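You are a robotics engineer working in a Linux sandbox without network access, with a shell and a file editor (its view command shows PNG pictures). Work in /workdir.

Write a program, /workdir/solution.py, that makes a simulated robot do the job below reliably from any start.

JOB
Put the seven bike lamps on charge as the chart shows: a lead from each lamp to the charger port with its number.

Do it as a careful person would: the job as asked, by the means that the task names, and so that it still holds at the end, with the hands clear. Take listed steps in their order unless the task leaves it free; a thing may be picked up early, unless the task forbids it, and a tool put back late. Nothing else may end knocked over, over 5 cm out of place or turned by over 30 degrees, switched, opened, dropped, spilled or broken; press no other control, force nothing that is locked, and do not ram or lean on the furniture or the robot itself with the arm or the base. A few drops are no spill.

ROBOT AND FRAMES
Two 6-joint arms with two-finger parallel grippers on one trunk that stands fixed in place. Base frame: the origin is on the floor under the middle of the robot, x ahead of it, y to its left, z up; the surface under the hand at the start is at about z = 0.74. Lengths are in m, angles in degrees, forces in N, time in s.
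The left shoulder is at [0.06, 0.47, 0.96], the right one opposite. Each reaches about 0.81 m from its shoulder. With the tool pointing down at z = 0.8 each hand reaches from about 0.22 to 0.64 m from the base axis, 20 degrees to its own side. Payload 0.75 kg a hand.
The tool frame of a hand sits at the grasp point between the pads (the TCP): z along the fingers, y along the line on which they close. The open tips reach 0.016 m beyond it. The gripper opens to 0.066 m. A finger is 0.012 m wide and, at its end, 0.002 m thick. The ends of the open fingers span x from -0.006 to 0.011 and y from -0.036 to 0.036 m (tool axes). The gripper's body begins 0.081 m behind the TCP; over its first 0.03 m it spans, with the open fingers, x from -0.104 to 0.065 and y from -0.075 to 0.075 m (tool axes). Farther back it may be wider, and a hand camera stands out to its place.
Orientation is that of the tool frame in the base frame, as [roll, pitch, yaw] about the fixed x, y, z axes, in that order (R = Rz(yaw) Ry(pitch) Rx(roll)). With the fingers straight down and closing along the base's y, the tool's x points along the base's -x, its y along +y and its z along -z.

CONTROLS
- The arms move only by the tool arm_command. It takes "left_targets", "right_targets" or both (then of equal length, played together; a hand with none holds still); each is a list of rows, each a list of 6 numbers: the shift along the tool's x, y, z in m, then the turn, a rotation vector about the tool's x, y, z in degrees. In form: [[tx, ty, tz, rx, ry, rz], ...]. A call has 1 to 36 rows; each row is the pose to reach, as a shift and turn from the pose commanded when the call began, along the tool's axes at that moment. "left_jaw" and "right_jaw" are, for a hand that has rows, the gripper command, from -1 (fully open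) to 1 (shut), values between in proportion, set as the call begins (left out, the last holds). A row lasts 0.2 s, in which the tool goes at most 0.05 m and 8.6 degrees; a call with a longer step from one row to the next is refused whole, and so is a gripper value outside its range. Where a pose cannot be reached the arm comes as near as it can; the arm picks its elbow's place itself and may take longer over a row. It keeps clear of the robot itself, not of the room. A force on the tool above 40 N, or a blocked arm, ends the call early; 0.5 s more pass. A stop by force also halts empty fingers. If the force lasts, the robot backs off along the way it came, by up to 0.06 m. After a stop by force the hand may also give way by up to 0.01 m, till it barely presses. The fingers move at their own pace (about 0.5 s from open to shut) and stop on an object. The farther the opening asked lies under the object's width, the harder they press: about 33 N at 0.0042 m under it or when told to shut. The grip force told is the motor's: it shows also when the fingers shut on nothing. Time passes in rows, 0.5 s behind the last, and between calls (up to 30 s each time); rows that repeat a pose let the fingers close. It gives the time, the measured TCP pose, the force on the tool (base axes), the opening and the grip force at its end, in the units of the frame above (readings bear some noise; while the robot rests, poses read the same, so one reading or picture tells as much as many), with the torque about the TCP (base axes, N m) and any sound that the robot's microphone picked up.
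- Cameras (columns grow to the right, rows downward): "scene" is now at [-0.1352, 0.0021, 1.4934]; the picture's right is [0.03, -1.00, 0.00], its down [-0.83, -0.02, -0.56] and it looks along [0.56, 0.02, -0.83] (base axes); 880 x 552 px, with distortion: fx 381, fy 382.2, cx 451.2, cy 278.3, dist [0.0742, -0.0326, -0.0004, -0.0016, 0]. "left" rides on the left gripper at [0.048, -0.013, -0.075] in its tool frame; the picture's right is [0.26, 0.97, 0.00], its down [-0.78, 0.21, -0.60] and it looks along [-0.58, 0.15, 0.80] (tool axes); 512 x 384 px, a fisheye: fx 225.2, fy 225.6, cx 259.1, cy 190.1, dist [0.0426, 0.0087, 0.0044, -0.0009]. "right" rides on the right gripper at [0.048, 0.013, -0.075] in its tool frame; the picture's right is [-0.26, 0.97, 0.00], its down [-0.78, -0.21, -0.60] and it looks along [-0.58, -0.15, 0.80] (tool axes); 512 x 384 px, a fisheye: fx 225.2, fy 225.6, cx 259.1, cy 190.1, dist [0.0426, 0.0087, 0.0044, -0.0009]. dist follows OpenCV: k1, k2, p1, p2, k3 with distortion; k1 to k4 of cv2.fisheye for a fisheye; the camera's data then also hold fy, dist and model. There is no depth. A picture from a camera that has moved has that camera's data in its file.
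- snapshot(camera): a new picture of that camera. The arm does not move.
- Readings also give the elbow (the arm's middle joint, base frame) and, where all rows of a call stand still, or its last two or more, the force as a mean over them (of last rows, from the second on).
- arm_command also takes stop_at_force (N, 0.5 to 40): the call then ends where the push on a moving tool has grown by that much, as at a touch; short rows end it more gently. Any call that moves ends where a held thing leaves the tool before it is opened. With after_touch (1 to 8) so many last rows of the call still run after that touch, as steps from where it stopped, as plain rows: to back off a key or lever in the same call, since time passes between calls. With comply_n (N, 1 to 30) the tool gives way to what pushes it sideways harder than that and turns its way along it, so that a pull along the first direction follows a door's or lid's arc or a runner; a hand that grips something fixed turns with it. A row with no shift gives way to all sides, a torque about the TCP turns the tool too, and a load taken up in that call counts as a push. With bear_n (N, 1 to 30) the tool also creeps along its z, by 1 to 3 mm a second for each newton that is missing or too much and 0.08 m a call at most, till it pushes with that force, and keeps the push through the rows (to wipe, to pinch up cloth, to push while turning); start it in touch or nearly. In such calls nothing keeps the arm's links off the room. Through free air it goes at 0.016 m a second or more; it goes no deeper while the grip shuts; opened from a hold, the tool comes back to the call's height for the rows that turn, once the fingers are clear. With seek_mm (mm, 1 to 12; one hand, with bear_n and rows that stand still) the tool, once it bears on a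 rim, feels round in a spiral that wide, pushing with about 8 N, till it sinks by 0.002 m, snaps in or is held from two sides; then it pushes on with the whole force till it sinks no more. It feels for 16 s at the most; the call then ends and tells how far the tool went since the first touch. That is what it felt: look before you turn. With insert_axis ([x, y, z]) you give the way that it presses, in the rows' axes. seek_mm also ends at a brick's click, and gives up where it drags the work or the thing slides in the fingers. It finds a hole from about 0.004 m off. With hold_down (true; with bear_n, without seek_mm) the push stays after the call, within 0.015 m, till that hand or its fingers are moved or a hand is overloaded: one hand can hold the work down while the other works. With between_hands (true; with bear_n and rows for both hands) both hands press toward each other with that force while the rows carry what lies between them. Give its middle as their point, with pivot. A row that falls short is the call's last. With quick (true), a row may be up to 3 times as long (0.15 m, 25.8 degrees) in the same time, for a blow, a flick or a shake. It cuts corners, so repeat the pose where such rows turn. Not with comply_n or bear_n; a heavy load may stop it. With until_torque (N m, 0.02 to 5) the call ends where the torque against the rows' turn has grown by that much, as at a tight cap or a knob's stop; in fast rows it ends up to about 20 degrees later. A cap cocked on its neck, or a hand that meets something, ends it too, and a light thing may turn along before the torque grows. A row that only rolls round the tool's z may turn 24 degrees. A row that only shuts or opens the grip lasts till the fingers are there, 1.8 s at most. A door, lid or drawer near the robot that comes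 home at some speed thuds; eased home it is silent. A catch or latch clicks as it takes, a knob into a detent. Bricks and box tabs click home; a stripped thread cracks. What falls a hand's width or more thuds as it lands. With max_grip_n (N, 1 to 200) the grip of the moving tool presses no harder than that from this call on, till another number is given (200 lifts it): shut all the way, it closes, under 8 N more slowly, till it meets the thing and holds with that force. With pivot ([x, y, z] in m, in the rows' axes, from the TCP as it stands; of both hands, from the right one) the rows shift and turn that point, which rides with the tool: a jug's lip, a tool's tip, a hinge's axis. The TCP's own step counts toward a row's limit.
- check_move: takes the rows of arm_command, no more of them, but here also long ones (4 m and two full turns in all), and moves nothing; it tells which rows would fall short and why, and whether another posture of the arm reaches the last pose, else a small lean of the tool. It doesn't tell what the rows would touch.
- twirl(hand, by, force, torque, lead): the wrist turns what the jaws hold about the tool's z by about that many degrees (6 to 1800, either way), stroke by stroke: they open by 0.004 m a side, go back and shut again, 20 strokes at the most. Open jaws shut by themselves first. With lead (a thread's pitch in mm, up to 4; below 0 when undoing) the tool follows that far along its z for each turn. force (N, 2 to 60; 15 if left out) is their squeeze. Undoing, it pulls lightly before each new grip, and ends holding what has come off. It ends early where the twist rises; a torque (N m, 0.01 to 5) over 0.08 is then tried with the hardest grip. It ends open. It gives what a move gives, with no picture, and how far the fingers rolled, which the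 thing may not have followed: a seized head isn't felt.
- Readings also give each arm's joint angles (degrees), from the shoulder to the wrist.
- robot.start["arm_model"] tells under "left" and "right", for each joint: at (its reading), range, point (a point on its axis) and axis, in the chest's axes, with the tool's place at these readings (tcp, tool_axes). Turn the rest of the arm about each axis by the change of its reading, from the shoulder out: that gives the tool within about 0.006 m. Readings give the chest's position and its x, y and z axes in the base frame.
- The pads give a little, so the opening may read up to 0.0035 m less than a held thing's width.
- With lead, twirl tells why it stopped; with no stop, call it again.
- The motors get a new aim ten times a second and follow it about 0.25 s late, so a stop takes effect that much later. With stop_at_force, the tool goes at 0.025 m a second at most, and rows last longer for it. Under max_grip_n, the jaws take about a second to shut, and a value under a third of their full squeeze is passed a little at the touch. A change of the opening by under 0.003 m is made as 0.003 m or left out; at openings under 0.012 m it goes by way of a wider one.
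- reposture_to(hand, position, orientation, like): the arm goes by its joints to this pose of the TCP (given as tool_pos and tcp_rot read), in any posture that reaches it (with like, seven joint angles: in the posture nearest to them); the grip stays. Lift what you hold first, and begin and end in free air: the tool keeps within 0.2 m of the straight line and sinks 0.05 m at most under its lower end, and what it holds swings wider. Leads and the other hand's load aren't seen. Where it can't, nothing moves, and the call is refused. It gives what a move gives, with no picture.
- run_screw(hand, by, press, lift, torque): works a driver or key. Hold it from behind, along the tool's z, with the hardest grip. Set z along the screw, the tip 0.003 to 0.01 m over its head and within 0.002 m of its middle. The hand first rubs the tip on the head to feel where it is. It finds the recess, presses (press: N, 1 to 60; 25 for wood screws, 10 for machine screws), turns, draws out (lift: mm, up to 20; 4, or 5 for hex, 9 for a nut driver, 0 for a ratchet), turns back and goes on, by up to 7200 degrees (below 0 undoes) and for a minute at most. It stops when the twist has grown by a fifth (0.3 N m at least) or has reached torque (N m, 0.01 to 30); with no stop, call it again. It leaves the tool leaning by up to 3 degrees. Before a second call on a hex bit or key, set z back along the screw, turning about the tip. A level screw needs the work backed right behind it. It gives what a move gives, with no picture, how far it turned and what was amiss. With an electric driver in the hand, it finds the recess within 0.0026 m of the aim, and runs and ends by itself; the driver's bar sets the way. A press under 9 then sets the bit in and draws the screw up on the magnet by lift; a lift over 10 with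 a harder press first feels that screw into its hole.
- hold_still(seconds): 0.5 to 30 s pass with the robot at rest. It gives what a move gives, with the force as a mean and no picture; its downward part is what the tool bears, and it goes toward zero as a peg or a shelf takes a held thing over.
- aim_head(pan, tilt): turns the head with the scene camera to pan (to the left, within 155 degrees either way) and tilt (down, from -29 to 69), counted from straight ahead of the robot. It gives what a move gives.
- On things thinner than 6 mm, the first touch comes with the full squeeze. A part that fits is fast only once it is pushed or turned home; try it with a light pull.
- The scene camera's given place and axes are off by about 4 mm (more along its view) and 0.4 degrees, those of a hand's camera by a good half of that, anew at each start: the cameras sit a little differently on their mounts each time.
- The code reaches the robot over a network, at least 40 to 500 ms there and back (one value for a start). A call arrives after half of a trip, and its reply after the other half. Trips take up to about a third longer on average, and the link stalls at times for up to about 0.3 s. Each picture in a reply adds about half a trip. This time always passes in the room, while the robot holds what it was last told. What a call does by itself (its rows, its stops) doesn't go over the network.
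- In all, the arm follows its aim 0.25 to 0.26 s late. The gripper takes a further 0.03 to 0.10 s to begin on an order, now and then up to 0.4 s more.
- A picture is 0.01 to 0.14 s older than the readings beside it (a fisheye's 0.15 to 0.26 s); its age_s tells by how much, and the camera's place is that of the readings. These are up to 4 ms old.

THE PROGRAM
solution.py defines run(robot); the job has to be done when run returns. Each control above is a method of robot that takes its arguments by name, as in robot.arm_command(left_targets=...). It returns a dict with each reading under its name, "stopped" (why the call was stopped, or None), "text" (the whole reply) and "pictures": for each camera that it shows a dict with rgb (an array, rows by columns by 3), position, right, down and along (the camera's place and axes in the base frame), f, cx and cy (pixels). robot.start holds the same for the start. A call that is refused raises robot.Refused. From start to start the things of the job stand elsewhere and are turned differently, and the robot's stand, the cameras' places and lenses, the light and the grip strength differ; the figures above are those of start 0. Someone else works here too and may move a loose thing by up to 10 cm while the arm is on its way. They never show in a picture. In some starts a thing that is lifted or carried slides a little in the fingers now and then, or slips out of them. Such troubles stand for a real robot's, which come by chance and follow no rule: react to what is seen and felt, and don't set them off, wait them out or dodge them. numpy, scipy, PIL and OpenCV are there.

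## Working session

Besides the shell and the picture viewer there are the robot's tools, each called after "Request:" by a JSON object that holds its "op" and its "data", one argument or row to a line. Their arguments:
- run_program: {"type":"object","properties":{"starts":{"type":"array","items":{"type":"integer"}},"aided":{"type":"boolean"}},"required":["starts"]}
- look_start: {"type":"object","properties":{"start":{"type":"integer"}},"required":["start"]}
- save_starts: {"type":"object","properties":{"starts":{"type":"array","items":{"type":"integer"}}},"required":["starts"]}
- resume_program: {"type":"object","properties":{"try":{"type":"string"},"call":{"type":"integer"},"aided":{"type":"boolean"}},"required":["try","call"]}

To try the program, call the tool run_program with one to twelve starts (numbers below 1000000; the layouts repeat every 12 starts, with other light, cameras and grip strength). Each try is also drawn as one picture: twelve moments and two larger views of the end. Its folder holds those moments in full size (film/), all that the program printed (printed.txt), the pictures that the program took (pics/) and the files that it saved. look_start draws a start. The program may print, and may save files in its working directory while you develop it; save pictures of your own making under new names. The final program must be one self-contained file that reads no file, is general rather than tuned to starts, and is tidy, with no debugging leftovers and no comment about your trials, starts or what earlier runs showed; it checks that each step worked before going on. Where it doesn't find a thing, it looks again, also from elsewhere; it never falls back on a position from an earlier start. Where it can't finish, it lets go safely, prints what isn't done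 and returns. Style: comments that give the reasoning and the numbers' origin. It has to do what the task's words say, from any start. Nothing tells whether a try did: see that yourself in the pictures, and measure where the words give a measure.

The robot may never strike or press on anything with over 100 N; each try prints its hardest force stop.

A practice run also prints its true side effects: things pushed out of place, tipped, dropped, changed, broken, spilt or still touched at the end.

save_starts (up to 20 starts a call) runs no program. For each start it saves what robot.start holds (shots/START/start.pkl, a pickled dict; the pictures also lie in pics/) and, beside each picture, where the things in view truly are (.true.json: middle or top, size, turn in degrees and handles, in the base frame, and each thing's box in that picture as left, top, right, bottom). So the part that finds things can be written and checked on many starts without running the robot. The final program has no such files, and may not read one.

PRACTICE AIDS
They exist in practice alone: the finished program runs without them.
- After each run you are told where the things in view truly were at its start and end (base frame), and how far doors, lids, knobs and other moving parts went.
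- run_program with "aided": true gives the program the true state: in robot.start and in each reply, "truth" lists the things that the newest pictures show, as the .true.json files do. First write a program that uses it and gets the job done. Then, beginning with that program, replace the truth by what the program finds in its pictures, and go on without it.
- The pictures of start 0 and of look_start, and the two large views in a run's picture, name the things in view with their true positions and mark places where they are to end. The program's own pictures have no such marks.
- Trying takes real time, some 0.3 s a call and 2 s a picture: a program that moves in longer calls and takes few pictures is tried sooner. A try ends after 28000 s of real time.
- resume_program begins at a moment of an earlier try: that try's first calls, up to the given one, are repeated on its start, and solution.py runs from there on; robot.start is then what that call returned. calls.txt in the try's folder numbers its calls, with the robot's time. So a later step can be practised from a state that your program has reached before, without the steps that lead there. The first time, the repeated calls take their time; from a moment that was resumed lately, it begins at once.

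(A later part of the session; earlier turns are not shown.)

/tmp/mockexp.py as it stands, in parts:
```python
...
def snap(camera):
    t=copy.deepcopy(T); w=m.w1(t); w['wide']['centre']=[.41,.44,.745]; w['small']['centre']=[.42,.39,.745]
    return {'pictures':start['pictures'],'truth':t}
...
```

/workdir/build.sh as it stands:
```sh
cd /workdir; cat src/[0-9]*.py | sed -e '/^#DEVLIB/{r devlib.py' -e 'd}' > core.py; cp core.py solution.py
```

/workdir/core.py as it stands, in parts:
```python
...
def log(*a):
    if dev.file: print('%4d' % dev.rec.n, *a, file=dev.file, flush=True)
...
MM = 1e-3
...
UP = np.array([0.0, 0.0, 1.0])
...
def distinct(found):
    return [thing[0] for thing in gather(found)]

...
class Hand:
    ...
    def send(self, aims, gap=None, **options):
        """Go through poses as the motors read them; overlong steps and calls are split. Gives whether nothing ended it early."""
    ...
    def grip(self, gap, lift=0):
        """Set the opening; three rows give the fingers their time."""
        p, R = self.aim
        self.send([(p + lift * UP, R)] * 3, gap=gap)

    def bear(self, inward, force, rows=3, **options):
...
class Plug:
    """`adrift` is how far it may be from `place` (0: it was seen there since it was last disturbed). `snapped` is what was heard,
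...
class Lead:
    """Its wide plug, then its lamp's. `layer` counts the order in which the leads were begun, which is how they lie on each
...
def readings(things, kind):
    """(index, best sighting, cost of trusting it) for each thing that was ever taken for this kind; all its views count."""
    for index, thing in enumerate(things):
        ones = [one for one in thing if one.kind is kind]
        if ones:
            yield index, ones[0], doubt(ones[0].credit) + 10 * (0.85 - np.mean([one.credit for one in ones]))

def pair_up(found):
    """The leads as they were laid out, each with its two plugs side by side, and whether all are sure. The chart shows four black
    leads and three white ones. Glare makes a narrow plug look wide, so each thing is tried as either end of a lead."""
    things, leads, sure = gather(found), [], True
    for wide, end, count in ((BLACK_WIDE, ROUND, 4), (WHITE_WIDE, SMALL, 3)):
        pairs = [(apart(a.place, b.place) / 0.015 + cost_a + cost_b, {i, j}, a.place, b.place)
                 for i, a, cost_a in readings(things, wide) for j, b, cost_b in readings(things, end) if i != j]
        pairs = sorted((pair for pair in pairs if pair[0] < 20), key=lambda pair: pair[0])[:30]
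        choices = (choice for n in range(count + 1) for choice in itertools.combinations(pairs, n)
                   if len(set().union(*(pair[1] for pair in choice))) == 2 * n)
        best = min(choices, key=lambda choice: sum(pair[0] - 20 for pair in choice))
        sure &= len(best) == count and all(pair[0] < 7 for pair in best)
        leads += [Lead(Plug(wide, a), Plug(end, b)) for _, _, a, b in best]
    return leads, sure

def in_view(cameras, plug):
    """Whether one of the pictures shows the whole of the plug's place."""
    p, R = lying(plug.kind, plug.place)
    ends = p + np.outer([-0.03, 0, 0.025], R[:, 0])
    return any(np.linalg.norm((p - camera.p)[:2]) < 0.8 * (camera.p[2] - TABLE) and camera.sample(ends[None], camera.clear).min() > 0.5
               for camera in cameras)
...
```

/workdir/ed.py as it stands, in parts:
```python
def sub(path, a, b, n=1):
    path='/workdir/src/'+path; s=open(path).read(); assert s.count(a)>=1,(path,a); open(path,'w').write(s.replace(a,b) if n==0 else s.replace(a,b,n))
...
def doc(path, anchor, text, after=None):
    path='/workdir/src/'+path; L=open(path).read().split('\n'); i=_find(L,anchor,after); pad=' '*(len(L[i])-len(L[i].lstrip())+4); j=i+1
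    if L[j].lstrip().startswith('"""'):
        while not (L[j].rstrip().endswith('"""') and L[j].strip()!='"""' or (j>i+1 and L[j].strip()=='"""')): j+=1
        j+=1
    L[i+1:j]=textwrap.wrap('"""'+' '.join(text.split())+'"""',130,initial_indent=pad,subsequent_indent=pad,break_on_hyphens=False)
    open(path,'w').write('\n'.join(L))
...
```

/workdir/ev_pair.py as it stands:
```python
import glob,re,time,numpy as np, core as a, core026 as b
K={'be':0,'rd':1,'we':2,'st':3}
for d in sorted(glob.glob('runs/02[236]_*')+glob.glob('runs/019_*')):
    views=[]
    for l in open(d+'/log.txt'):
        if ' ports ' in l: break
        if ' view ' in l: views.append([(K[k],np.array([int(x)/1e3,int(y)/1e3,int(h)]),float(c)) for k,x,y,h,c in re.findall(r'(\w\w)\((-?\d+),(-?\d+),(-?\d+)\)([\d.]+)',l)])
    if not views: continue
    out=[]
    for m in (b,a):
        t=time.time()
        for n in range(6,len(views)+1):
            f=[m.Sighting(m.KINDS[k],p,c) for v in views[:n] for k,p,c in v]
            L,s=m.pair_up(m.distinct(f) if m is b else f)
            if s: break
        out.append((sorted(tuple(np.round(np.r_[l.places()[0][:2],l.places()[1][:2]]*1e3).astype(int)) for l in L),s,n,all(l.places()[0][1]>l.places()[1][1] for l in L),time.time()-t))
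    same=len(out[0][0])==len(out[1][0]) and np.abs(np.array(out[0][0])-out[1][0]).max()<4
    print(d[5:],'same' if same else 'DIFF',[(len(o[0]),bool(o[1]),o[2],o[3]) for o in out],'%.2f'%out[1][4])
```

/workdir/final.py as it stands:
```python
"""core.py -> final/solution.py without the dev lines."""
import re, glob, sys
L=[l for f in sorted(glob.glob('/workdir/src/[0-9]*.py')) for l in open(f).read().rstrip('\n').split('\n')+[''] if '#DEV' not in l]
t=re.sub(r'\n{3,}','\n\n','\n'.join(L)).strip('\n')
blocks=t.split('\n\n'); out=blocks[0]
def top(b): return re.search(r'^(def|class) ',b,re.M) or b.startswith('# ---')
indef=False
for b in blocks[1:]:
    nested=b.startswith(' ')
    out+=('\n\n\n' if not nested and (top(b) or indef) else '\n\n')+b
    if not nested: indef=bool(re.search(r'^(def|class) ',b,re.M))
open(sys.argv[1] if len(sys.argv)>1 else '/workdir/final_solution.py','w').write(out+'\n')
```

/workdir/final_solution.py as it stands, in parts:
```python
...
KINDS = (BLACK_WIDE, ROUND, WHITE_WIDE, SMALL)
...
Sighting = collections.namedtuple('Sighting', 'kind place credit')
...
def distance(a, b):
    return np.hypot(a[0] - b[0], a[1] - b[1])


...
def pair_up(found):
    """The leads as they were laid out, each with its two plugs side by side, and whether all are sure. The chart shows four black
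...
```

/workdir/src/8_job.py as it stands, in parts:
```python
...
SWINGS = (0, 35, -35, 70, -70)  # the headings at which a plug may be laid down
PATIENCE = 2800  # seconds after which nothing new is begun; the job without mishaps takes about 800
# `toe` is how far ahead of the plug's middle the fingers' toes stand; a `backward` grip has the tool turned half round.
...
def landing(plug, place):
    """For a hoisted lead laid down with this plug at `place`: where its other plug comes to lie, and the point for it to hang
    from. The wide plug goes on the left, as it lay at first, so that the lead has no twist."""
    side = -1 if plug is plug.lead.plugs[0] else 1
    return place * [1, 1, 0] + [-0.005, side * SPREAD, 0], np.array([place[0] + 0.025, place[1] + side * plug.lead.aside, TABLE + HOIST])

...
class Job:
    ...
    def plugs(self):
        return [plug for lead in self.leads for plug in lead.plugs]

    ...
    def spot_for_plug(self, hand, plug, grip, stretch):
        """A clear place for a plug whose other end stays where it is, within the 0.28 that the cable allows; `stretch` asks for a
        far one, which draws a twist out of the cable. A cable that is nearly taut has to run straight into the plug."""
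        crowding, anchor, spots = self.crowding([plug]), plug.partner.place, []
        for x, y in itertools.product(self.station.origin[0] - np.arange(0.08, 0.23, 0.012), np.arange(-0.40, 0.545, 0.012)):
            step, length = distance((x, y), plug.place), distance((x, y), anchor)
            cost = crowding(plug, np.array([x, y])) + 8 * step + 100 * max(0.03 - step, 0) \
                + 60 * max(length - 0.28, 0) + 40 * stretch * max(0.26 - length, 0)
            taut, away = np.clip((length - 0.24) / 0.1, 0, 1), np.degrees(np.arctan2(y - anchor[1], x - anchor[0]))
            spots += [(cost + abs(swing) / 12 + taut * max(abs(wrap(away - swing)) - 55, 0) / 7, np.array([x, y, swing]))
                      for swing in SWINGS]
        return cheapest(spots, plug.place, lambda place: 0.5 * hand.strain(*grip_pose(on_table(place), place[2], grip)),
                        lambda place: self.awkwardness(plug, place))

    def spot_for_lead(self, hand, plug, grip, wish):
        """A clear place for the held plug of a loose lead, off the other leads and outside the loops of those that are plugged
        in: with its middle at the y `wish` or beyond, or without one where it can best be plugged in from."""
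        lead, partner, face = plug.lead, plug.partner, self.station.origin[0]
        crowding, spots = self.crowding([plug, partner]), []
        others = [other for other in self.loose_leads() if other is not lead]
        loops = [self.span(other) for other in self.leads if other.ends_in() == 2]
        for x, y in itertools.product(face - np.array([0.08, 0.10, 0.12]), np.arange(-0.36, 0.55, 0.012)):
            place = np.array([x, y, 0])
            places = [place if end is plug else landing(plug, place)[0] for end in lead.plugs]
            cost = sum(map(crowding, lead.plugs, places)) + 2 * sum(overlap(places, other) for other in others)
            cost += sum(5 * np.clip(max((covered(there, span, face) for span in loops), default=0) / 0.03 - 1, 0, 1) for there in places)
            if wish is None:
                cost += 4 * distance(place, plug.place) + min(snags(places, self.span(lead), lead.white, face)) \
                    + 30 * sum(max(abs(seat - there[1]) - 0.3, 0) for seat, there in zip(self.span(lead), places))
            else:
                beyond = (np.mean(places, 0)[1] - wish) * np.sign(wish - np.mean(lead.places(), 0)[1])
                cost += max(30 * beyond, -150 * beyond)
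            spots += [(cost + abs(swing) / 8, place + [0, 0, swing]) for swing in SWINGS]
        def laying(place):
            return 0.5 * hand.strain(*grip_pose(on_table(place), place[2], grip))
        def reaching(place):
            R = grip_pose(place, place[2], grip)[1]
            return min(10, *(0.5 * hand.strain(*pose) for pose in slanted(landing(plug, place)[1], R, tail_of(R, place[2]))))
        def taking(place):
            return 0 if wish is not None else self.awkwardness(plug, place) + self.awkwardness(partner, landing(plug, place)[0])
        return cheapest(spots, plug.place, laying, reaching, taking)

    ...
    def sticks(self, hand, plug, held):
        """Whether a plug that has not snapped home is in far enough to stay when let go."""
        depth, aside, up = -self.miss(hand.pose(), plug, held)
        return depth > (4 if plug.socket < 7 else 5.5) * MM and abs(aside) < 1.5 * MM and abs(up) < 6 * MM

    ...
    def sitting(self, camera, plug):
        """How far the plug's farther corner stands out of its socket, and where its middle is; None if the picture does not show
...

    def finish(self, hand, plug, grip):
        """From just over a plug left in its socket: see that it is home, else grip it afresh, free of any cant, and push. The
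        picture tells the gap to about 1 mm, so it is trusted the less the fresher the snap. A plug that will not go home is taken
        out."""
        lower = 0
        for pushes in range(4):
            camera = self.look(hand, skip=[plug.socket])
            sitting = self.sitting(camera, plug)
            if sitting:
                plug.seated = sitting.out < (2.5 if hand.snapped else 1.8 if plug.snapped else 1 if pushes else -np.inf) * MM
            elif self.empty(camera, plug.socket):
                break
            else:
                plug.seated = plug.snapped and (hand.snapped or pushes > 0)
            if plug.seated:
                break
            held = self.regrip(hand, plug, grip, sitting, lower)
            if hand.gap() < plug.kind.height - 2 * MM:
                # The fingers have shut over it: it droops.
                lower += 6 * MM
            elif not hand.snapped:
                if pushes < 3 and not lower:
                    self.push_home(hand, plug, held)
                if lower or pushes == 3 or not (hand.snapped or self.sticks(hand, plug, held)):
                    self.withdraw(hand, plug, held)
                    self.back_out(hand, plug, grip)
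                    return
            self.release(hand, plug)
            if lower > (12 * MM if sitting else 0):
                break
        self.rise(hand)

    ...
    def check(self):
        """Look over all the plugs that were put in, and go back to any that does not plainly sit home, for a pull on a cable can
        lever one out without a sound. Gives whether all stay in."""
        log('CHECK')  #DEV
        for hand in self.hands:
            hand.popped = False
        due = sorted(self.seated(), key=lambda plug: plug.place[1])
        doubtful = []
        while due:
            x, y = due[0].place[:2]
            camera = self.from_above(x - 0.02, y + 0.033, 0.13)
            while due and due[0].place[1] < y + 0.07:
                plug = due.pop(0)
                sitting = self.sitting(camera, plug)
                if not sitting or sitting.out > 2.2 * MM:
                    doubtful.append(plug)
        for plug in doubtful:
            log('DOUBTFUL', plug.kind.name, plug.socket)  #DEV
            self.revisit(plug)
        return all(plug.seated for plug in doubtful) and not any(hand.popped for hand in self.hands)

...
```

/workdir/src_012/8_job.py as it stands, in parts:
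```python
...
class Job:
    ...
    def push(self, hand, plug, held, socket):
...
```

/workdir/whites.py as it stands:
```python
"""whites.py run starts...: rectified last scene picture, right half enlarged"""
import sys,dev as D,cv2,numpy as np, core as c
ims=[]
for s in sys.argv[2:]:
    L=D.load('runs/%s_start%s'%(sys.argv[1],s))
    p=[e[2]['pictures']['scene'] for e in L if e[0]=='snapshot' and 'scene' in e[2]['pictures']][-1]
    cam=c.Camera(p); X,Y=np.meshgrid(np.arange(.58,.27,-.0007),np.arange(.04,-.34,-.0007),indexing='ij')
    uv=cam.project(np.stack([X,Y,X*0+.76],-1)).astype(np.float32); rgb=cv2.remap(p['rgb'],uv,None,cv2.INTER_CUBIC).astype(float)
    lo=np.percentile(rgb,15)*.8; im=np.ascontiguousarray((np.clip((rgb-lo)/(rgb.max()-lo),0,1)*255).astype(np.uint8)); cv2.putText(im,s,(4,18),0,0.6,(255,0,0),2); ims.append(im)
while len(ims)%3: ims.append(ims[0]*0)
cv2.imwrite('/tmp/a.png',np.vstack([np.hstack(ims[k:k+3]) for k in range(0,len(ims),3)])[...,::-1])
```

View /tmp/a.png

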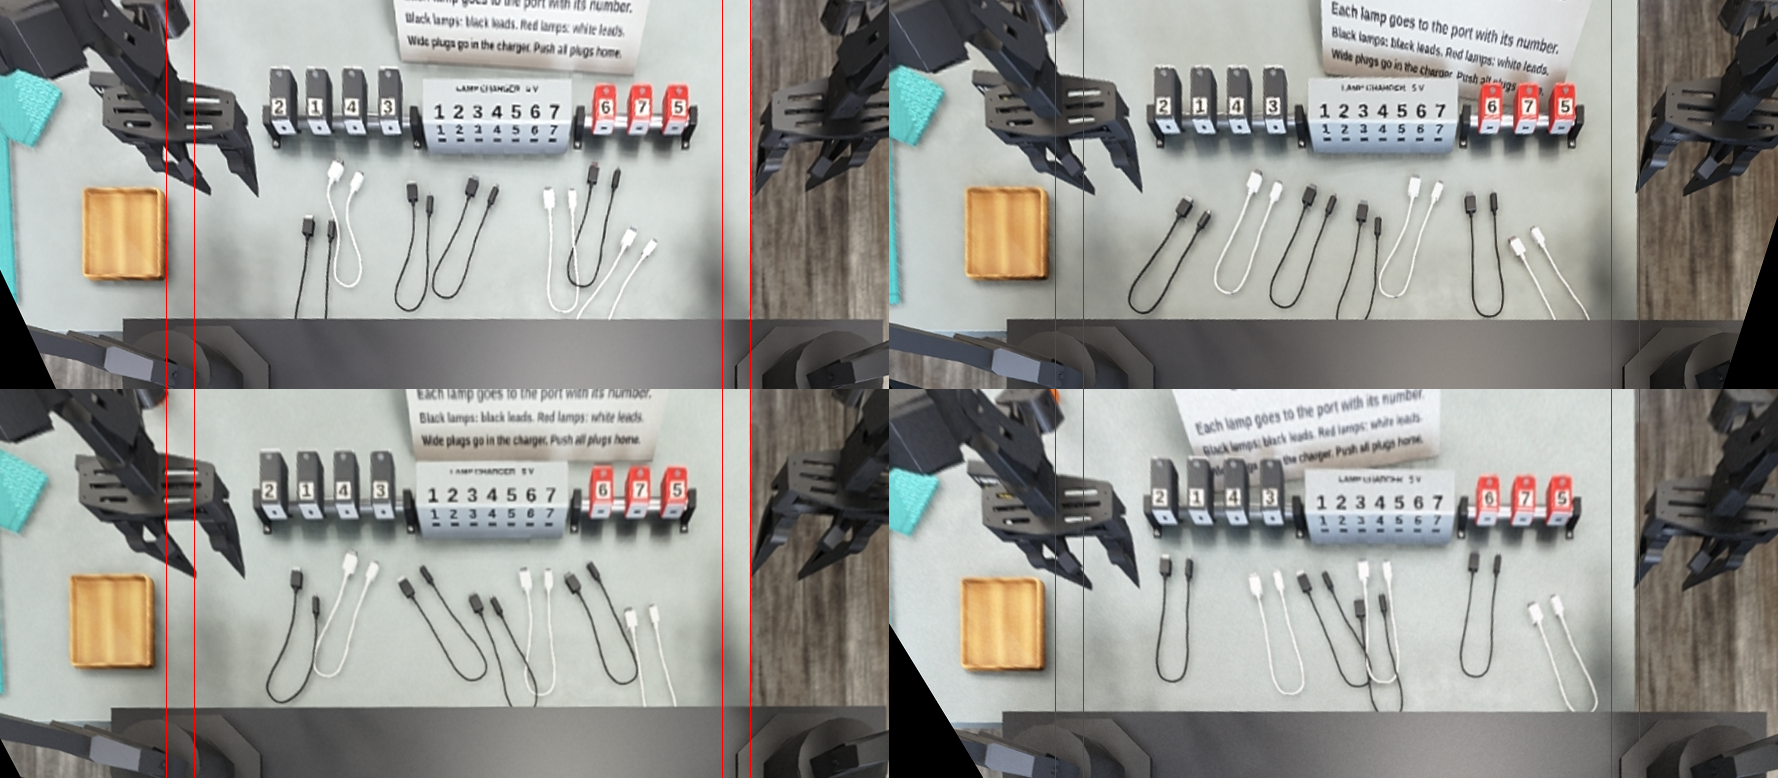

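```bash
cd /workdir; python - <<'EOF'
from ed import *
# strip
sub(J,"PATIENCE = 2800 ","STRIP = np.arange(-0.405, 0.54, 0.012)  # the y, from the station's middle, at which it may be laid: 50 mm short of edge and tray\nPATIENCE = 2800 ")
sub(J,"np.arange(0.08, 0.23, 0.012), np.arange(-0.40, 0.545, 0.012)):","np.arange(0.08, 0.23, 0.012), self.station.origin[1] + STRIP):")
sub(J,"""np.array([0.08, 0.10, 0.12]), np.arange(-0.36, 0.55, 0.012)):
            place = np.array([x, y, 0])
            places = [place if end is plug else landing(plug, place)[0] for end in lead.plugs]
""","""np.array([0.08, 0.10, 0.12]), self.station.origin[1] + STRIP):
            place = np.array([x, y, 0])
            if not STRIP[0] < landing(plug, place)[0][1] - self.station.origin[1] < STRIP[-1]:
                continue
            places = [place if end is plug else landing(plug, place)[0] for end in lead.plugs]
""")
# grip
sub(H,'''        """Set the opening; three rows give the fingers their time."""
        p, R = self.aim
        self.send([(p + lift * UP, R)] * 3, gap=gap)
''','''        """Set the opening; three rows give the fingers their time. A stop by force halts them on the way, so then they are
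        told again."""
        for _ in range(2):
            p, R = self.aim
            if self.send([(p + lift * UP, R)] * 3, gap=gap):
                break
''')
# lone plugs
sub(T,"""        leads += [Lead(Plug(wide, a), Plug(end, b)) for _, _, a, b in best]
""","""        leads += [Lead(Plug(wide, a), Plug(end, b)) for _, _, a, b in best]
        # A plug whose mate shows nowhere still makes a lead: lifted by it, the mate comes out from where it hides.
        lone = [one for kind in (wide, end) for i, one, cost in readings(things, kind)
                if cost < 1 and not any(i in pair[1] for pair in best)]
        for one in distinct(lone)[:count - len(best)]:
            leads.append(Lead(Plug(wide, one.place), Plug(end, one.place)))
            leads[-1].plugs[one.kind is wide].adrift = 0.1
""")
sub(T,"if pair[0] < 20), key","if pair[0] < 14), key")
sub(T,"sum(pair[0] - 20 for","sum(pair[0] - 14 for")
# stricter seat
sub(J,"""                plug.seated = sitting.out < (2.5 if hand.snapped else 1.8 if plug.snapped else 1 if pushes else -np.inf) * MM
""","""                allowed = (2.5 if hand.snapped else 1.8 if plug.snapped else 1) if pushes else 1.2 if plug.snapped else -np.inf
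                plug.seated = sitting.out < allowed * MM
""")
sub(J,"if lower or pushes == 3 or not (hand.snapped or self.sticks(hand, plug, held)):","if lower or pushes == 3 or not (hand.snapped or plug.snapped or self.sticks(hand, plug, held)):")
sub(J,"sitting.out > 2.2 * MM:","sitting.out > 1.5 * MM:")
doc(J,"def finish(","From just over a plug left in its socket: see that it is home, else grip it afresh, free of any cant, and push. A plug snaps about 1 mm short of home, and the picture tells the gap to 0.5 mm; after a push it is trusted less than the snap. A plug that will not go home is taken out.")
EOF
grep -n "def finish" -A36 src/8_job.py; grep -n "def release" -A9 src/8_job.py
```

```text
675:    def finish(self, hand, plug, grip):
676-        """From just over a plug left in its socket: see that it is home, else grip it afresh, free of any cant, and push. A plug
677-        snaps about 1 mm short of home, and the picture tells the gap to 0.5 mm; after a push it is trusted less than the snap. A
678-        plug that will not go home is taken out."""
679-        lower = 0
680-        for pushes in range(4):
681-            camera = self.look(hand, skip=[plug.socket])
682-            sitting = self.sitting(camera, plug)
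683-            if sitting:
684-                allowed = (2.5 if hand.snapped else 1.8 if plug.snapped else 1) if pushes else 1.2 if plug.snapped else -np.inf
685-                plug.seated = sitting.out < allowed * MM
686-            elif self.empty(camera, plug.socket):
687-                break
688-            else:
689-                plug.seated = plug.snapped and (hand.snapped or pushes > 0)
690-            if plug.seated:
691-                break
692-            held = self.regrip(hand, plug, grip, sitting, lower)
693-            if hand.gap() < plug.kind.height - 2 * MM:
694-                # The fingers have shut over it: it droops.
695-                lower += 6 * MM
696-            elif not hand.snapped:
697-                if pushes < 3 and not lower:
698-                    self.push_home(hand, plug, held)
699-                if lower or pushes == 3 or not (hand.snapped or plug.snapped or self.sticks(hand, plug, held)):
700-                    self.withdraw(hand, plug, held)
701-                    self.back_out(hand, plug, grip)
702-                    return
703-            self.release(hand, plug)
704-            if lower > (12 * MM if sitting else 0):
705-                break
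706-        self.rise(hand)
707-
708-    def over_socket(self, plug):
709-        """Bring a hand just over a plug that was put in. Gives the hand and the grip for it."""
710-        hand = self.use(self.hand_for(plug.socket))
711-        lean = min((14, 20, 26), key=lambda lean: hand.strain(*self.holding(plug.socket, lean)))
655:    def release(self, hand, plug):
656-        """Let go of a plug that is in its socket and lift the fingers straight off it."""
657-        hand.grip(plug.kind.width + 7 * MM)
658-        p, R = hand.pose()
659-        hand.move((p + 0.02 * UP - 0.002 * self.station.inward, R), (p + 0.04 * UP, R), step=0.012)
660-        plug.place = np.r_[self.seat(plug.socket)[0][:2], self.station.heading]
661-        plug.snapped |= hand.snapped
662-
663-    def regrip(self, hand, plug, grip, sitting, lower=0):
664-        """From just over a plug that is in its socket, grip it as it sits there. Gives its pose in tool axes."""
```

```bash
cd /workdir; sh build.sh; python final.py; python ev_pair.py | grep -vc "same.*(7, True, [0-9]*, True)\] "; python ev_pair.py | grep -v same; python - <<'EOF'
import glob,re,numpy as np, core as a, collections
K={'be':0,'rd':1,'we':2,'st':3}; C=collections.Counter()
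for d in sorted(glob.glob('runs/02[36]_*')):
    f=[]
    for l in open(d+'/log.txt'):
        if ' ports ' in l: break
        if ' view ' in l: f+=[a.Sighting(a.KINDS[K[k]],np.array([int(x)/1e3,int(y)/1e3,int(h)]),float(c)) for k,x,y,h,c in re.findall(r'(\w\w)\((-?\d+),(-?\d+),(-?\d+)\)([\d.]+)',l)]
    L,_=a.pair_up(f); P=[p for l in L for p in l.plugs]
    for gone in P:
        M,s=a.pair_up([o for o in f if a.distance(o.place,gone.place)>0.013])
        ok=all(any(q.kind is p.kind and a.distance(q.place,p.place)<.004 and (q.partner.adrift or a.distance(q.partner.place,p.partner.place)<.004) for m in M for q in m.plugs) for p in P if p is not gone)
        C[len(M),bool(s),ok]+=1
print(C)
EOF
(timeout 500 python fuzz.py 0 12 > /tmp/f1.txt 2>&1 &) ; timeout 500 python fuzz.py 12 24 final_solution.py > /tmp/f2.txt 2>&1; sleep 15; cat /tmp/f1.txt /tmp/f2.txt | grep -v "Setback\|cpu\|^sim\|^seed" | sort | uniq -c; awk 'length>140' final_solution.py
```

```text
2
026_start129 DIFF [(6, False, 24, True), (7, True, 6, True)] 0.00
026_start131 DIFF [(6, False, 14, True), (7, True, 6, True)] 0.00
Counter({(7, False, True): 323, (7, False, False): 11, (6, False, False): 1, (7, True, False): 1})
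     24 All seven lamps are on charge.
```

```bash
cd /workdir; rm -rf src_027; cp -r src src_027; cp core.py core027.py; cp final_solution.py final027.py; cmp core.py solution.py
```

```text
(no output)
```

Request:
{"op": "run_program", "data": {
  "starts": [138,139,140,141,142,143,144,145,146,147,148,149]
}}

```text
start 138: the program ran to its end; ended at 817 s after 488 calls; force stops 0; side effects: none; picture: runs/027_start138/film.png
truly, at the start (base frame, m): black charging lead middle [0.266, 0.343, 0.742]; wide flat plug middle [0.385, 0.35, 0.745], turned -97.0 degrees; round plug middle [0.38, 0.309, 0.746], turned -97.0 degrees; black charging lead middle [0.321, 0.159, 0.742]; wide flat plug middle [0.447, 0.163, 0.745], turned -87.0 degrees; round plug middle [0.426, 0.131, 0.746], turned -95.0 degrees; black charging lead middle [0.34, 0.08, 0.742]; wide flat plug middle [0.457, 0.056, 0.745], turned -108.0 degrees; round plug middle [0.442, 0.018, 0.746], turned -113.0 degrees; black charging lead middle [0.361, -0.157, 0.743]; wide flat plug middle [0.479, -0.162, 0.745], turned -99.0 degrees; round plug middle [0.472, -0.203, 0.746], turned -102.0 degrees; white charging lead middle [0.365, 0.288, 0.742]; wide flat plug middle [0.486, 0.301, 0.745], turned -115.0 degrees; small flat plug middle [0.467, 0.264, 0.744], turned -115.0 degrees; white charging lead middle [0.319, -0.108, 0.743]
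truly, at the end (base frame, m): black charging lead middle [0.428, 0.225, 0.773]; wide flat plug middle [0.506, 0.074, 0.77], turned -91.0 degrees; round plug middle [0.507, 0.37, 0.792], turned 89.0 degrees; black charging lead middle [0.42, 0.21, 0.761]; wide flat plug middle [0.506, 0.106, 0.769], turned -90.0 degrees; round plug middle [0.506, 0.31, 0.792], turned -90.0 degrees; black charging lead middle [0.41, 0.122, 0.757]; wide flat plug middle [0.506, 0.042, 0.77], turned -91.0 degrees; round plug middle [0.507, 0.19, 0.792], turned -90.0 degrees; black charging lead middle [0.418, 0.129, 0.77]; wide flat plug middle [0.506, 0.01, 0.77], turned -91.0 degrees; round plug middle [0.507, 0.25, 0.792], turned -91.0 degrees; white charging lead middle [0.438, -0.156, 0.78]; wide flat plug middle [0.506, -0.022, 0.77], turned 91.0 degrees; small flat plug middle [0.505, -0.29, 0.792], turned 89.0 degrees; white charging lead middle [0.404, -0.117, 0.761]
All seven lamps are on charge.
sim 816 {} real 3911

start 139: the program ran to its end; ended at 868 s after 519 calls; force stops 0; side effects: none; picture: runs/027_start139/film.png
truly, at the start (base frame, m): black charging lead middle [0.282, 0.292, 0.742]; wide flat plug middle [0.379, 0.362, 0.745], turned -64.0 degrees; round plug middle [0.397, 0.324, 0.746], turned -64.0 degrees; black charging lead middle [0.29, 0.06, 0.742]; wide flat plug middle [0.382, 0.136, 0.745], turned -61.0 degrees; round plug middle [0.403, 0.099, 0.746], turned -61.0 degrees; black charging lead middle [0.363, 0.119, 0.744]; wide flat plug middle [0.48, 0.134, 0.745], turned -96.0 degrees; round plug middle [0.475, 0.093, 0.746], turned -96.0 degrees; black charging lead middle [0.287, -0.104, 0.744]; wide flat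 plug middle [0.395, -0.152, 0.746], turned -129.0 degrees; round plug middle [0.372, -0.19, 0.746], turned -123.0 degrees; white charging lead middle [0.363, 0.285, 0.744]; wide flat plug middle [0.483, 0.266, 0.745], turned -121.0 degrees; small flat plug middle [0.461, 0.23, 0.744], turned -121.0 degrees; white charging lead middle [0.354, -0.102, 0.743]
truly, at the end (base frame, m): black charging lead middle [0.43, 0.226, 0.77]; wide flat plug middle [0.506, 0.074, 0.77], turned -92.0 degrees; round plug middle [0.506, 0.37, 0.792], turned 92.0 degrees; black charging lead middle [0.411, 0.123, 0.759]; wide flat plug middle [0.506, 0.042, 0.77], turned -91.0 degrees; round plug middle [0.507, 0.19, 0.792], turned -90.0 degrees; black charging lead middle [0.423, 0.208, 0.766]; wide flat plug middle [0.506, 0.106, 0.77], turned -92.0 degrees; round plug middle [0.507, 0.31, 0.792], turned -89.0 degrees; black charging lead middle [0.414, 0.127, 0.769]; wide flat plug middle [0.506, 0.01, 0.77], turned -91.0 degrees; round plug middle [0.506, 0.25, 0.793], turned -91.0 degrees; white charging lead middle [0.413, -0.159, 0.766]; wide flat plug middle [0.506, -0.022, 0.771], turned -90.0 degrees; small flat plug middle [0.505, -0.289, 0.792], turned -92.0 degrees; white charging lead middle [0.394, -0.115, 0.758]
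All seven lamps are on charge.
sim 868 {} real 4596

start 140: the program ran to its end; ended at 1020 s after 588 calls; force stops 0; side effects: none; picture: runs/027_start140/film.png
truly, at the start (base frame, m): black charging lead middle [0.387, 0.312, 0.742]; wide flat plug middle [0.501, 0.347, 0.745], turned -83.0 degrees; round plug middle [0.506, 0.306, 0.746], turned -83.0 degrees; black charging lead middle [0.293, 0.185, 0.743]; wide flat plug middle [0.405, 0.145, 0.745], turned -118.0 degrees; round plug middle [0.384, 0.108, 0.746], turned -120.0 degrees; black charging lead middle [0.318, 0.069, 0.742]; wide flat plug middle [0.434, 0.042, 0.745], turned -113.0 degrees; round plug middle [0.418, 0.004, 0.746], turned -113.0 degrees; black charging lead middle [0.339, -0.133, 0.742]; wide flat plug middle [0.456, -0.138, 0.745], turned -101.0 degrees; round plug middle [0.45, -0.179, 0.746], turned -103.0 degrees; white charging lead middle [0.348, 0.204, 0.743]; wide flat plug middle [0.451, 0.245, 0.745], turned -87.0 degrees; small flat plug middle [0.474, 0.205, 0.744], turned -80.0 degrees; white charging lead middle [0.327, -0.068, 0.743]
truly, at the end (base frame, m): black charging lead middle [0.432, 0.222, 0.77]; wide flat plug middle [0.506, 0.074, 0.77], turned -90.0 degrees; round plug middle [0.507, 0.37, 0.792], turned -89.0 degrees; black charging lead middle [0.421, 0.21, 0.762]; wide flat plug middle [0.506, 0.106, 0.77], turned -90.0 degrees; round plug middle [0.507, 0.31, 0.792], turned -89.0 degrees; black charging lead middle [0.41, 0.121, 0.758]; wide flat plug middle [0.506, 0.042, 0.77], turned -91.0 degrees; round plug middle [0.507, 0.19, 0.792], turned -89.0 degrees; black charging lead middle [0.416, 0.127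, 0.769]; wide flat plug middle [0.506, 0.01, 0.77], turned -91.0 degrees; round plug middle [0.507, 0.25, 0.792], turned -89.0 degrees; white charging lead middle [0.412, -0.155, 0.766]; wide flat plug middle [0.506, -0.022, 0.771], turned -89.0 degrees; small flat plug middle [0.505, -0.289, 0.792], turned -92.0 degrees; white charging lead middle [0.393, -0.115, 0.759]
All seven lamps are on charge.
sim 1020 {} real 5296

start 141: the program ran to its end; ended at 889 s after 486 calls; force stops 0; side effects: none; picture: runs/027_start141/film.png
truly, at the start (base frame, m): black charging lead middle [0.333, 0.39, 0.742]; wide flat plug middle [0.452, 0.389, 0.745], turned -100.0 degrees; round plug middle [0.445, 0.348, 0.746], turned -100.0 degrees; black charging lead middle [0.305, 0.13, 0.742]; wide flat plug middle [0.426, 0.162, 0.745], turned -73.0 degrees; round plug middle [0.415, 0.129, 0.746], turned -82.0 degrees; black charging lead middle [0.333, 0.051, 0.742]; wide flat plug middle [0.448, 0.078, 0.745], turned -84.0 degrees; round plug middle [0.452, 0.037, 0.746], turned -88.0 degrees; black charging lead middle [0.358, -0.197, 0.742]; wide flat plug middle [0.45, -0.142, 0.745], turned -80.0 degrees; round plug middle [0.485, -0.174, 0.746], turned -73.0 degrees; white charging lead middle [0.384, 0.19, 0.742]; wide flat plug middle [0.495, 0.233, 0.745], turned -79.0 degrees; small flat plug middle [0.502, 0.191, 0.744], turned -79.0 degrees; white charging lead middle [0.283, -0.057, 0.742]
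truly, at the end (base frame, m): black charging lead middle [0.427, 0.223, 0.776]; wide flat plug middle [0.506, 0.074, 0.77], turned -91.0 degrees; round plug middle [0.506, 0.37, 0.793], turned 92.0 degrees; black charging lead middle [0.425, 0.211, 0.754]; wide flat plug middle [0.506, 0.106, 0.77], turned -91.0 degrees; round plug middle [0.506, 0.31, 0.791], turned -90.0 degrees; black charging lead middle [0.41, 0.123, 0.757]; wide flat plug middle [0.506, 0.043, 0.77], turned -92.0 degrees; round plug middle [0.507, 0.19, 0.792], turned -90.0 degrees; black charging lead middle [0.415, 0.131, 0.775]; wide flat plug middle [0.506, 0.01, 0.77], turned -91.0 degrees; round plug middle [0.506, 0.25, 0.793], turned -91.0 degrees; white charging lead middle [0.413, -0.156, 0.766]; wide flat plug middle [0.506, -0.022, 0.771], turned -91.0 degrees; small flat plug middle [0.505, -0.29, 0.792], turned -90.0 degrees; white charging lead middle [0.394, -0.115, 0.758]
All seven lamps are on charge.
sim 888 {} real 4053

start 142: the program ran to its end; ended at 834 s after 473 calls; force stops 0; side effects: none; picture: runs/027_start142/film.png
truly, at the start (base frame, m): black charging lead middle [0.308, 0.41, 0.742]; wide flat plug middle [0.419, 0.366, 0.745], turned -122.0 degrees; round plug middle [0.396, 0.33, 0.746], turned -122.0 degrees; black charging lead middle [0.323, 0.165, 0.742]; wide flat plug middle [0.44, 0.141, 0.745], turned -112.0 degrees; round plug middle [0.425, 0.102, 0.746], turned -112.0 degrees; black charging lead middle [0.283, 0.053, 0.742]; wide flat plug middle [0.41, 0.047, 0.745], turned -100.0 degrees; round plug middle [0.386, 0.018, 0.746], turned -93.0 degrees; black charging lead middle [0.311, -0.177, 0.742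]; wide flat plug middle [0.426, -0.147, 0.745], turned -86.0 degrees; round plug middle [0.429, -0.189, 0.746], turned -86.0 degrees; white charging lead middle [0.349, 0.265, 0.742]; wide flat plug middle [0.465, 0.24, 0.745], turned -112.0 degrees; small flat plug middle [0.448, 0.201, 0.744], turned -112.0 degrees; white charging lead middle [0.342, -0.03, 0.742]
truly, at the end (base frame, m): black charging lead middle [0.429, 0.224, 0.77]; wide flat plug middle [0.506, 0.074, 0.77], turned -90.0 degrees; round plug middle [0.506, 0.37, 0.792], turned 92.0 degrees; black charging lead middle [0.42, 0.209, 0.762]; wide flat plug middle [0.506, 0.106, 0.77], turned -91.0 degrees; round plug middle [0.505, 0.31, 0.792], turned -89.0 degrees; black charging lead middle [0.409, 0.122, 0.76]; wide flat plug middle [0.506, 0.042, 0.77], turned -91.0 degrees; round plug middle [0.505, 0.19, 0.792], turned -90.0 degrees; black charging lead middle [0.414, 0.127, 0.77]; wide flat plug middle [0.506, 0.01, 0.77], turned -91.0 degrees; round plug middle [0.505, 0.25, 0.793], turned -90.0 degrees; white charging lead middle [0.413, -0.156, 0.767]; wide flat plug middle [0.506, -0.022, 0.771], turned -90.0 degrees; small flat plug middle [0.505, -0.29, 0.792], turned -91.0 degrees; white charging lead middle [0.394, -0.114, 0.758]
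All seven lamps are on charge.
sim 833 {} real 3876

start 143: the program ran to its end; ended at 812 s after 472 calls; force stops 0; side effects: none; picture: runs/027_start143/film.png
truly, at the start (base frame, m): black charging lead middle [0.301, 0.308, 0.742]; wide flat plug middle [0.418, 0.325, 0.745], turned -92.0 degrees; round plug middle [0.417, 0.283, 0.746], turned -92.0 degrees; black charging lead middle [0.353, 0.147, 0.742]; wide flat plug middle [0.472, 0.151, 0.745], turned -98.0 degrees; round plug middle [0.466, 0.109, 0.746], turned -98.0 degrees; black charging lead middle [0.325, 0.034, 0.742]; wide flat plug middle [0.444, 0.029, 0.745], turned -102.0 degrees; round plug middle [0.435, -0.012, 0.746], turned -103.0 degrees; black charging lead middle [0.349, -0.16, 0.743]; wide flat plug middle [0.462, -0.152, 0.745], turned -96.0 degrees; round plug middle [0.469, -0.193, 0.746], turned -98.0 degrees; white charging lead middle [0.38, 0.246, 0.742]; wide flat plug middle [0.5, 0.231, 0.745], turned -119.0 degrees; small flat plug middle [0.479, 0.194, 0.744], turned -119.0 degrees; white charging lead middle [0.307, -0.102, 0.743]
truly, at the end (base frame, m): black charging lead middle [0.42, 0.209, 0.761]; wide flat plug middle [0.506, 0.106, 0.77], turned -91.0 degrees; round plug middle [0.506, 0.31, 0.792], turned -90.0 degrees; black charging lead middle [0.412, 0.122, 0.756]; wide flat plug middle [0.506, 0.042, 0.77], turned -91.0 degrees; round plug middle [0.506, 0.19, 0.792], turned -90.0 degrees; black charging lead middle [0.434, 0.133, 0.767]; wide flat plug middle [0.506, 0.01, 0.77], turned -92.0 degrees; round plug middle [0.507, 0.25, 0.792], turned -90.0 degrees; black charging lead middle [0.425, 0.22, 0.765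]; wide flat plug middle [0.506, 0.074, 0.77], turned -91.0 degrees; round plug middle [0.506, 0.37, 0.792], turned -90.0 degrees; white charging lead middle [0.413, -0.159, 0.767]; wide flat plug middle [0.505, -0.022, 0.771], turned -90.0 degrees; small flat plug middle [0.505, -0.29, 0.792], turned -90.0 degrees; white charging lead middle [0.405, -0.118, 0.76]
All seven lamps are on charge.
sim 811 {} real 3847

start 144: the program ran to its end; ended at 927 s after 492 calls; force stops 0; side effects: none; picture: runs/027_start144/film.png
truly, at the start (base frame, m): black charging lead middle [0.313, 0.258, 0.743]; wide flat plug middle [0.4, 0.34, 0.745], turned -54.0 degrees; round plug middle [0.423, 0.305, 0.746], turned -57.0 degrees; black charging lead middle [0.298, 0.153, 0.744]; wide flat plug middle [0.422, 0.128, 0.745], turned -103.0 degrees; round plug middle [0.392, 0.097, 0.746], turned -106.0 degrees; black charging lead middle [0.294, 0.06, 0.742]; wide flat plug middle [0.41, 0.033, 0.745], turned -113.0 degrees; round plug middle [0.394, -0.006, 0.746], turned -113.0 degrees; black charging lead middle [0.377, -0.213, 0.742]; wide flat plug middle [0.476, -0.162, 0.745], turned -59.0 degrees; round plug middle [0.498, -0.198, 0.746], turned -59.0 degrees; white charging lead middle [0.307, 0.195, 0.743]; wide flat plug middle [0.417, 0.219, 0.745], turned -88.0 degrees; small flat plug middle [0.43, 0.183, 0.744], turned -93.0 degrees; white charging lead middle [0.289, -0.092, 0.742]
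truly, at the end (base frame, m): black charging lead middle [0.422, 0.212, 0.763]; wide flat plug middle [0.506, 0.106, 0.77], turned -91.0 degrees; round plug middle [0.507, 0.31, 0.792], turned -90.0 degrees; black charging lead middle [0.411, 0.122, 0.756]; wide flat plug middle [0.506, 0.042, 0.77], turned -91.0 degrees; round plug middle [0.507, 0.19, 0.792], turned -89.0 degrees; black charging lead middle [0.434, 0.133, 0.769]; wide flat plug middle [0.506, 0.01, 0.77], turned -91.0 degrees; round plug middle [0.507, 0.25, 0.792], turned -90.0 degrees; black charging lead middle [0.428, 0.222, 0.767]; wide flat plug middle [0.506, 0.074, 0.77], turned -91.0 degrees; round plug middle [0.506, 0.37, 0.792], turned -91.0 degrees; white charging lead middle [0.412, -0.157, 0.766]; wide flat plug middle [0.506, -0.023, 0.771], turned -88.0 degrees; small flat plug middle [0.505, -0.29, 0.792], turned -91.0 degrees; white charging lead middle [0.393, -0.117, 0.758]
All seven lamps are on charge.
sim 926 {} real 4471

start 145: the program ran to its end; ended at 915 s after 528 calls; force stops 0; side effects: none; picture: runs/027_start145/film.png
truly, at the start (base frame, m): black charging lead middle [0.311, 0.365, 0.743]; wide flat plug middle [0.446, 0.357, 0.745], turned -96.0 degrees; round plug middle [0.399, 0.323, 0.746], turned -90.0 degrees; black charging lead middle [0.344, 0.08, 0.742]; wide flat plug middle [0.43, 0.162, 0.745], turned -57.0 degrees; round plug middle [0.453, 0.127, 0.746], turned -57.0 degrees; black charging lead middle [0.293, -0.023, 0.743]; wide flat plug middle [0.403, 0.039, 0.745], turned -66.0 degrees; round plug middle [0.398, 0.003, 0.746], turned -62.0 degrees; black charging lead middle [0.343, -0.2, 0.742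]; wide flat plug middle [0.437, -0.132, 0.745], turned -58.0 degrees; round plug middle [0.46, -0.168, 0.746], turned -58.0 degrees; white charging lead middle [0.358, 0.284, 0.742]; wide flat plug middle [0.474, 0.262, 0.745], turned -108.0 degrees; small flat plug middle [0.459, 0.224, 0.744], turned -114.0 degrees; white charging lead middle [0.328, -0.073, 0.742]
truly, at the end (base frame, m): black charging lead middle [0.428, 0.224, 0.776]; wide flat plug middle [0.506, 0.074, 0.77], turned -91.0 degrees; round plug middle [0.506, 0.37, 0.793], turned 94.0 degrees; black charging lead middle [0.421, 0.209, 0.759]; wide flat plug middle [0.506, 0.106, 0.77], turned -90.0 degrees; round plug middle [0.506, 0.31, 0.792], turned -89.0 degrees; black charging lead middle [0.41, 0.121, 0.758]; wide flat plug middle [0.506, 0.042, 0.77], turned -92.0 degrees; round plug middle [0.507, 0.19, 0.792], turned -90.0 degrees; black charging lead middle [0.415, 0.128, 0.773]; wide flat plug middle [0.506, 0.01, 0.77], turned -91.0 degrees; round plug middle [0.506, 0.25, 0.793], turned -91.0 degrees; white charging lead middle [0.412, -0.156, 0.766]; wide flat plug middle [0.506, -0.022, 0.771], turned -89.0 degrees; small flat plug middle [0.504, -0.289, 0.792], turned -92.0 degrees; white charging lead middle [0.394, -0.117, 0.758]
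All seven lamps are on charge.
sim 914 {} real 4636

start 146: the program ran to its end; ended at 985 s after 521 calls; force stops 0; side effects: none; picture: runs/027_start146/film.png
truly, at the start (base frame, m): black charging lead middle [0.346, 0.333, 0.742]; wide flat plug middle [0.454, 0.383, 0.745], turned -75.0 degrees; round plug middle [0.465, 0.342, 0.746], turned -75.0 degrees; black charging lead middle [0.333, 0.116, 0.742]; wide flat plug middle [0.451, 0.128, 0.745], turned -94.0 degrees; round plug middle [0.448, 0.087, 0.746], turned -94.0 degrees; black charging lead middle [0.329, -0.007, 0.742]; wide flat plug middle [0.436, 0.046, 0.745], turned -74.0 degrees; round plug middle [0.447, 0.005, 0.746], turned -74.0 degrees; black charging lead middle [0.353, -0.225, 0.743]; wide flat plug middle [0.446, -0.151, 0.745], turned -61.0 degrees; round plug middle [0.467, -0.187, 0.746], turned -61.0 degrees; white charging lead middle [0.317, 0.247, 0.742]; wide flat plug middle [0.435, 0.239, 0.745], turned -104.0 degrees; small flat plug middle [0.424, 0.198, 0.744], turned -104.0 degrees; white charging lead middle [0.353, -0.089, 0.742]
truly, at the end (base frame, m): black charging lead middle [0.445, 0.232, 0.772]; wide flat plug middle [0.506, 0.074, 0.77], turned -90.0 degrees; round plug middle [0.507, 0.37, 0.793], turned -90.0 degrees; black charging lead middle [0.421, 0.209, 0.758]; wide flat plug middle [0.506, 0.106, 0.77], turned -91.0 degrees; round plug middle [0.506, 0.31, 0.791], turned -89.0 degrees; black charging lead middle [0.409, 0.122, 0.76]; wide flat plug middle [0.506, 0.043, 0.77], turned -93.0 degrees; round plug middle [0.505, 0.19, 0.792], turned -89.0 degrees; black charging lead middle [0.414, 0.126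, 0.767]; wide flat plug middle [0.505, 0.011, 0.77], turned -92.0 degrees; round plug middle [0.506, 0.25, 0.792], turned -89.0 degrees; white charging lead middle [0.413, -0.156, 0.766]; wide flat plug middle [0.506, -0.022, 0.771], turned -90.0 degrees; small flat plug middle [0.504, -0.289, 0.792], turned -92.0 degrees; white charging lead middle [0.394, -0.115, 0.758]
All seven lamps are on charge.
sim 984 {} real 4661

start 147: the program ran to its end; ended at 1004 s after 514 calls; force stops 0; side effects: none; picture: runs/027_start147/film.png
truly, at the start (base frame, m): black charging lead middle [0.377, 0.302, 0.742]; wide flat plug middle [0.493, 0.325, 0.745], turned -89.0 degrees; round plug middle [0.495, 0.283, 0.746], turned -89.0 degrees; black charging lead middle [0.281, 0.108, 0.742]; wide flat plug middle [0.391, 0.152, 0.745], turned -78.0 degrees; round plug middle [0.4, 0.111, 0.746], turned -78.0 degrees; black charging lead middle [0.333, 0.013, 0.742]; wide flat plug middle [0.448, 0.044, 0.745], turned -85.0 degrees; round plug middle [0.452, 0.002, 0.746], turned -85.0 degrees; black charging lead middle [0.308, -0.205, 0.742]; wide flat plug middle [0.406, -0.137, 0.745], turned -65.0 degrees; round plug middle [0.423, -0.175, 0.746], turned -65.0 degrees; white charging lead middle [0.272, 0.184, 0.742]; wide flat plug middle [0.374, 0.245, 0.745], turned -69.0 degrees; small flat plug middle [0.388, 0.205, 0.744], turned -69.0 degrees; white charging lead middle [0.335, -0.083, 0.742]
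truly, at the end (base frame, m): black charging lead middle [0.424, 0.218, 0.769]; wide flat plug middle [0.506, 0.074, 0.77], turned -91.0 degrees; round plug middle [0.507, 0.37, 0.792], turned 89.0 degrees; black charging lead middle [0.422, 0.209, 0.757]; wide flat plug middle [0.506, 0.106, 0.77], turned -91.0 degrees; round plug middle [0.505, 0.309, 0.792], turned -88.0 degrees; black charging lead middle [0.411, 0.122, 0.756]; wide flat plug middle [0.506, 0.042, 0.77], turned -91.0 degrees; round plug middle [0.506, 0.19, 0.792], turned -89.0 degrees; black charging lead middle [0.429, 0.133, 0.773]; wide flat plug middle [0.506, 0.01, 0.77], turned -90.0 degrees; round plug middle [0.506, 0.25, 0.792], turned -90.0 degrees; white charging lead middle [0.413, -0.157, 0.766]; wide flat plug middle [0.506, -0.022, 0.771], turned -89.0 degrees; small flat plug middle [0.505, -0.289, 0.792], turned -92.0 degrees; white charging lead middle [0.394, -0.116, 0.759]
All seven lamps are on charge.
sim 1003 {} real 4717

start 148: the program ran to its end; ended at 897 s after 504 calls; force stops 0; side effects: none; picture: runs/027_start148/film.png
truly, at the start (base frame, m): black charging lead middle [0.302, 0.287, 0.743]; wide flat plug middle [0.4, 0.354, 0.745], turned -66.0 degrees; round plug middle [0.417, 0.316, 0.746], turned -69.0 degrees; black charging lead middle [0.29, 0.187, 0.744]; wide flat plug middle [0.397, 0.135, 0.745], turned -124.0 degrees; round plug middle [0.373, 0.101, 0.746], turned -125.0 degrees; black charging lead middle [0.351, 0.035, 0.742]; wide flat plug middle [0.469, 0.056, 0.745], turned -90.0 degrees; round plug middle [0.469, 0.014, 0.746], turned -90.0 degrees; black charging lead middle [0.36, -0.164, 0.744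]; wide flat plug middle [0.475, -0.129, 0.745], turned -81.0 degrees; round plug middle [0.478, -0.171, 0.746], turned -81.0 degrees; white charging lead middle [0.286, 0.236, 0.745]; wide flat plug middle [0.398, 0.264, 0.745], turned -86.0 degrees; small flat plug middle [0.405, 0.224, 0.744], turned -90.0 degrees; white charging lead middle [0.297, -0.104, 0.742]
truly, at the end (base frame, m): black charging lead middle [0.432, 0.221, 0.77]; wide flat plug middle [0.506, 0.074, 0.77], turned -90.0 degrees; round plug middle [0.506, 0.369, 0.792], turned -89.0 degrees; black charging lead middle [0.422, 0.21, 0.761]; wide flat plug middle [0.506, 0.106, 0.77], turned -91.0 degrees; round plug middle [0.507, 0.31, 0.793], turned -90.0 degrees; black charging lead middle [0.41, 0.121, 0.759]; wide flat plug middle [0.506, 0.042, 0.77], turned -90.0 degrees; round plug middle [0.507, 0.19, 0.792], turned -89.0 degrees; black charging lead middle [0.416, 0.128, 0.77]; wide flat plug middle [0.506, 0.01, 0.77], turned -91.0 degrees; round plug middle [0.506, 0.25, 0.793], turned -90.0 degrees; white charging lead middle [0.412, -0.156, 0.766]; wide flat plug middle [0.505, -0.022, 0.771], turned -89.0 degrees; small flat plug middle [0.505, -0.289, 0.791], turned -93.0 degrees; white charging lead middle [0.393, -0.117, 0.758]
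All seven lamps are on charge.
sim 896 {} real 4202

start 149: the program ran to its end; ended at 1232 s after 651 calls; force stops 0; side effects: none; picture: runs/027_start149/film.png
truly, at the start (base frame, m): black charging lead middle [0.357, 0.381, 0.742]; wide flat plug middle [0.475, 0.394, 0.745], turned -94.0 degrees; round plug middle [0.472, 0.352, 0.746], turned -94.0 degrees; black charging lead middle [0.342, 0.078, 0.744]; wide flat plug middle [0.447, 0.146, 0.745], turned -67.0 degrees; round plug middle [0.451, 0.105, 0.746], turned -66.0 degrees; black charging lead middle [0.29, 0.008, 0.744]; wide flat plug middle [0.402, 0.048, 0.745], turned -83.0 degrees; round plug middle [0.41, 0.006, 0.746], turned -82.0 degrees; black charging lead middle [0.366, -0.165, 0.742]; wide flat plug middle [0.485, -0.157, 0.745], turned -96.0 degrees; round plug middle [0.481, -0.199, 0.746], turned -96.0 degrees; white charging lead middle [0.332, 0.187, 0.742]; wide flat plug middle [0.442, 0.233, 0.745], turned -77.0 degrees; small flat plug middle [0.45, 0.192, 0.744], turned -77.0 degrees; white charging lead middle [0.353, 0.01, 0.743]
truly, at the end (base frame, m): black charging lead middle [0.411, 0.214, 0.766]; wide flat plug middle [0.506, 0.106, 0.77], turned -90.0 degrees; round plug middle [0.506, 0.31, 0.792], turned 91.0 degrees; black charging lead middle [0.414, 0.121, 0.757]; wide flat plug middle [0.506, 0.042, 0.769], turned -90.0 degrees; round plug middle [0.506, 0.19, 0.792], turned -89.0 degrees; black charging lead middle [0.429, 0.132, 0.77]; wide flat plug middle [0.506, 0.01, 0.77], turned -91.0 degrees; round plug middle [0.506, 0.25, 0.793], turned -90.0 degrees; black charging lead middle [0.422, 0.219, 0.771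]; wide flat plug middle [0.506, 0.075, 0.77], turned -93.0 degrees; round plug middle [0.505, 0.37, 0.791], turned 91.0 degrees; white charging lead middle [0.413, -0.156, 0.767]; wide flat plug middle [0.506, -0.022, 0.771], turned -91.0 degrees; small flat plug middle [0.505, -0.29, 0.792], turned -91.0 degrees; white charging lead middle [0.394, -0.113, 0.758]
All seven lamps are on charge.
sim 1231 {} real 6431
```

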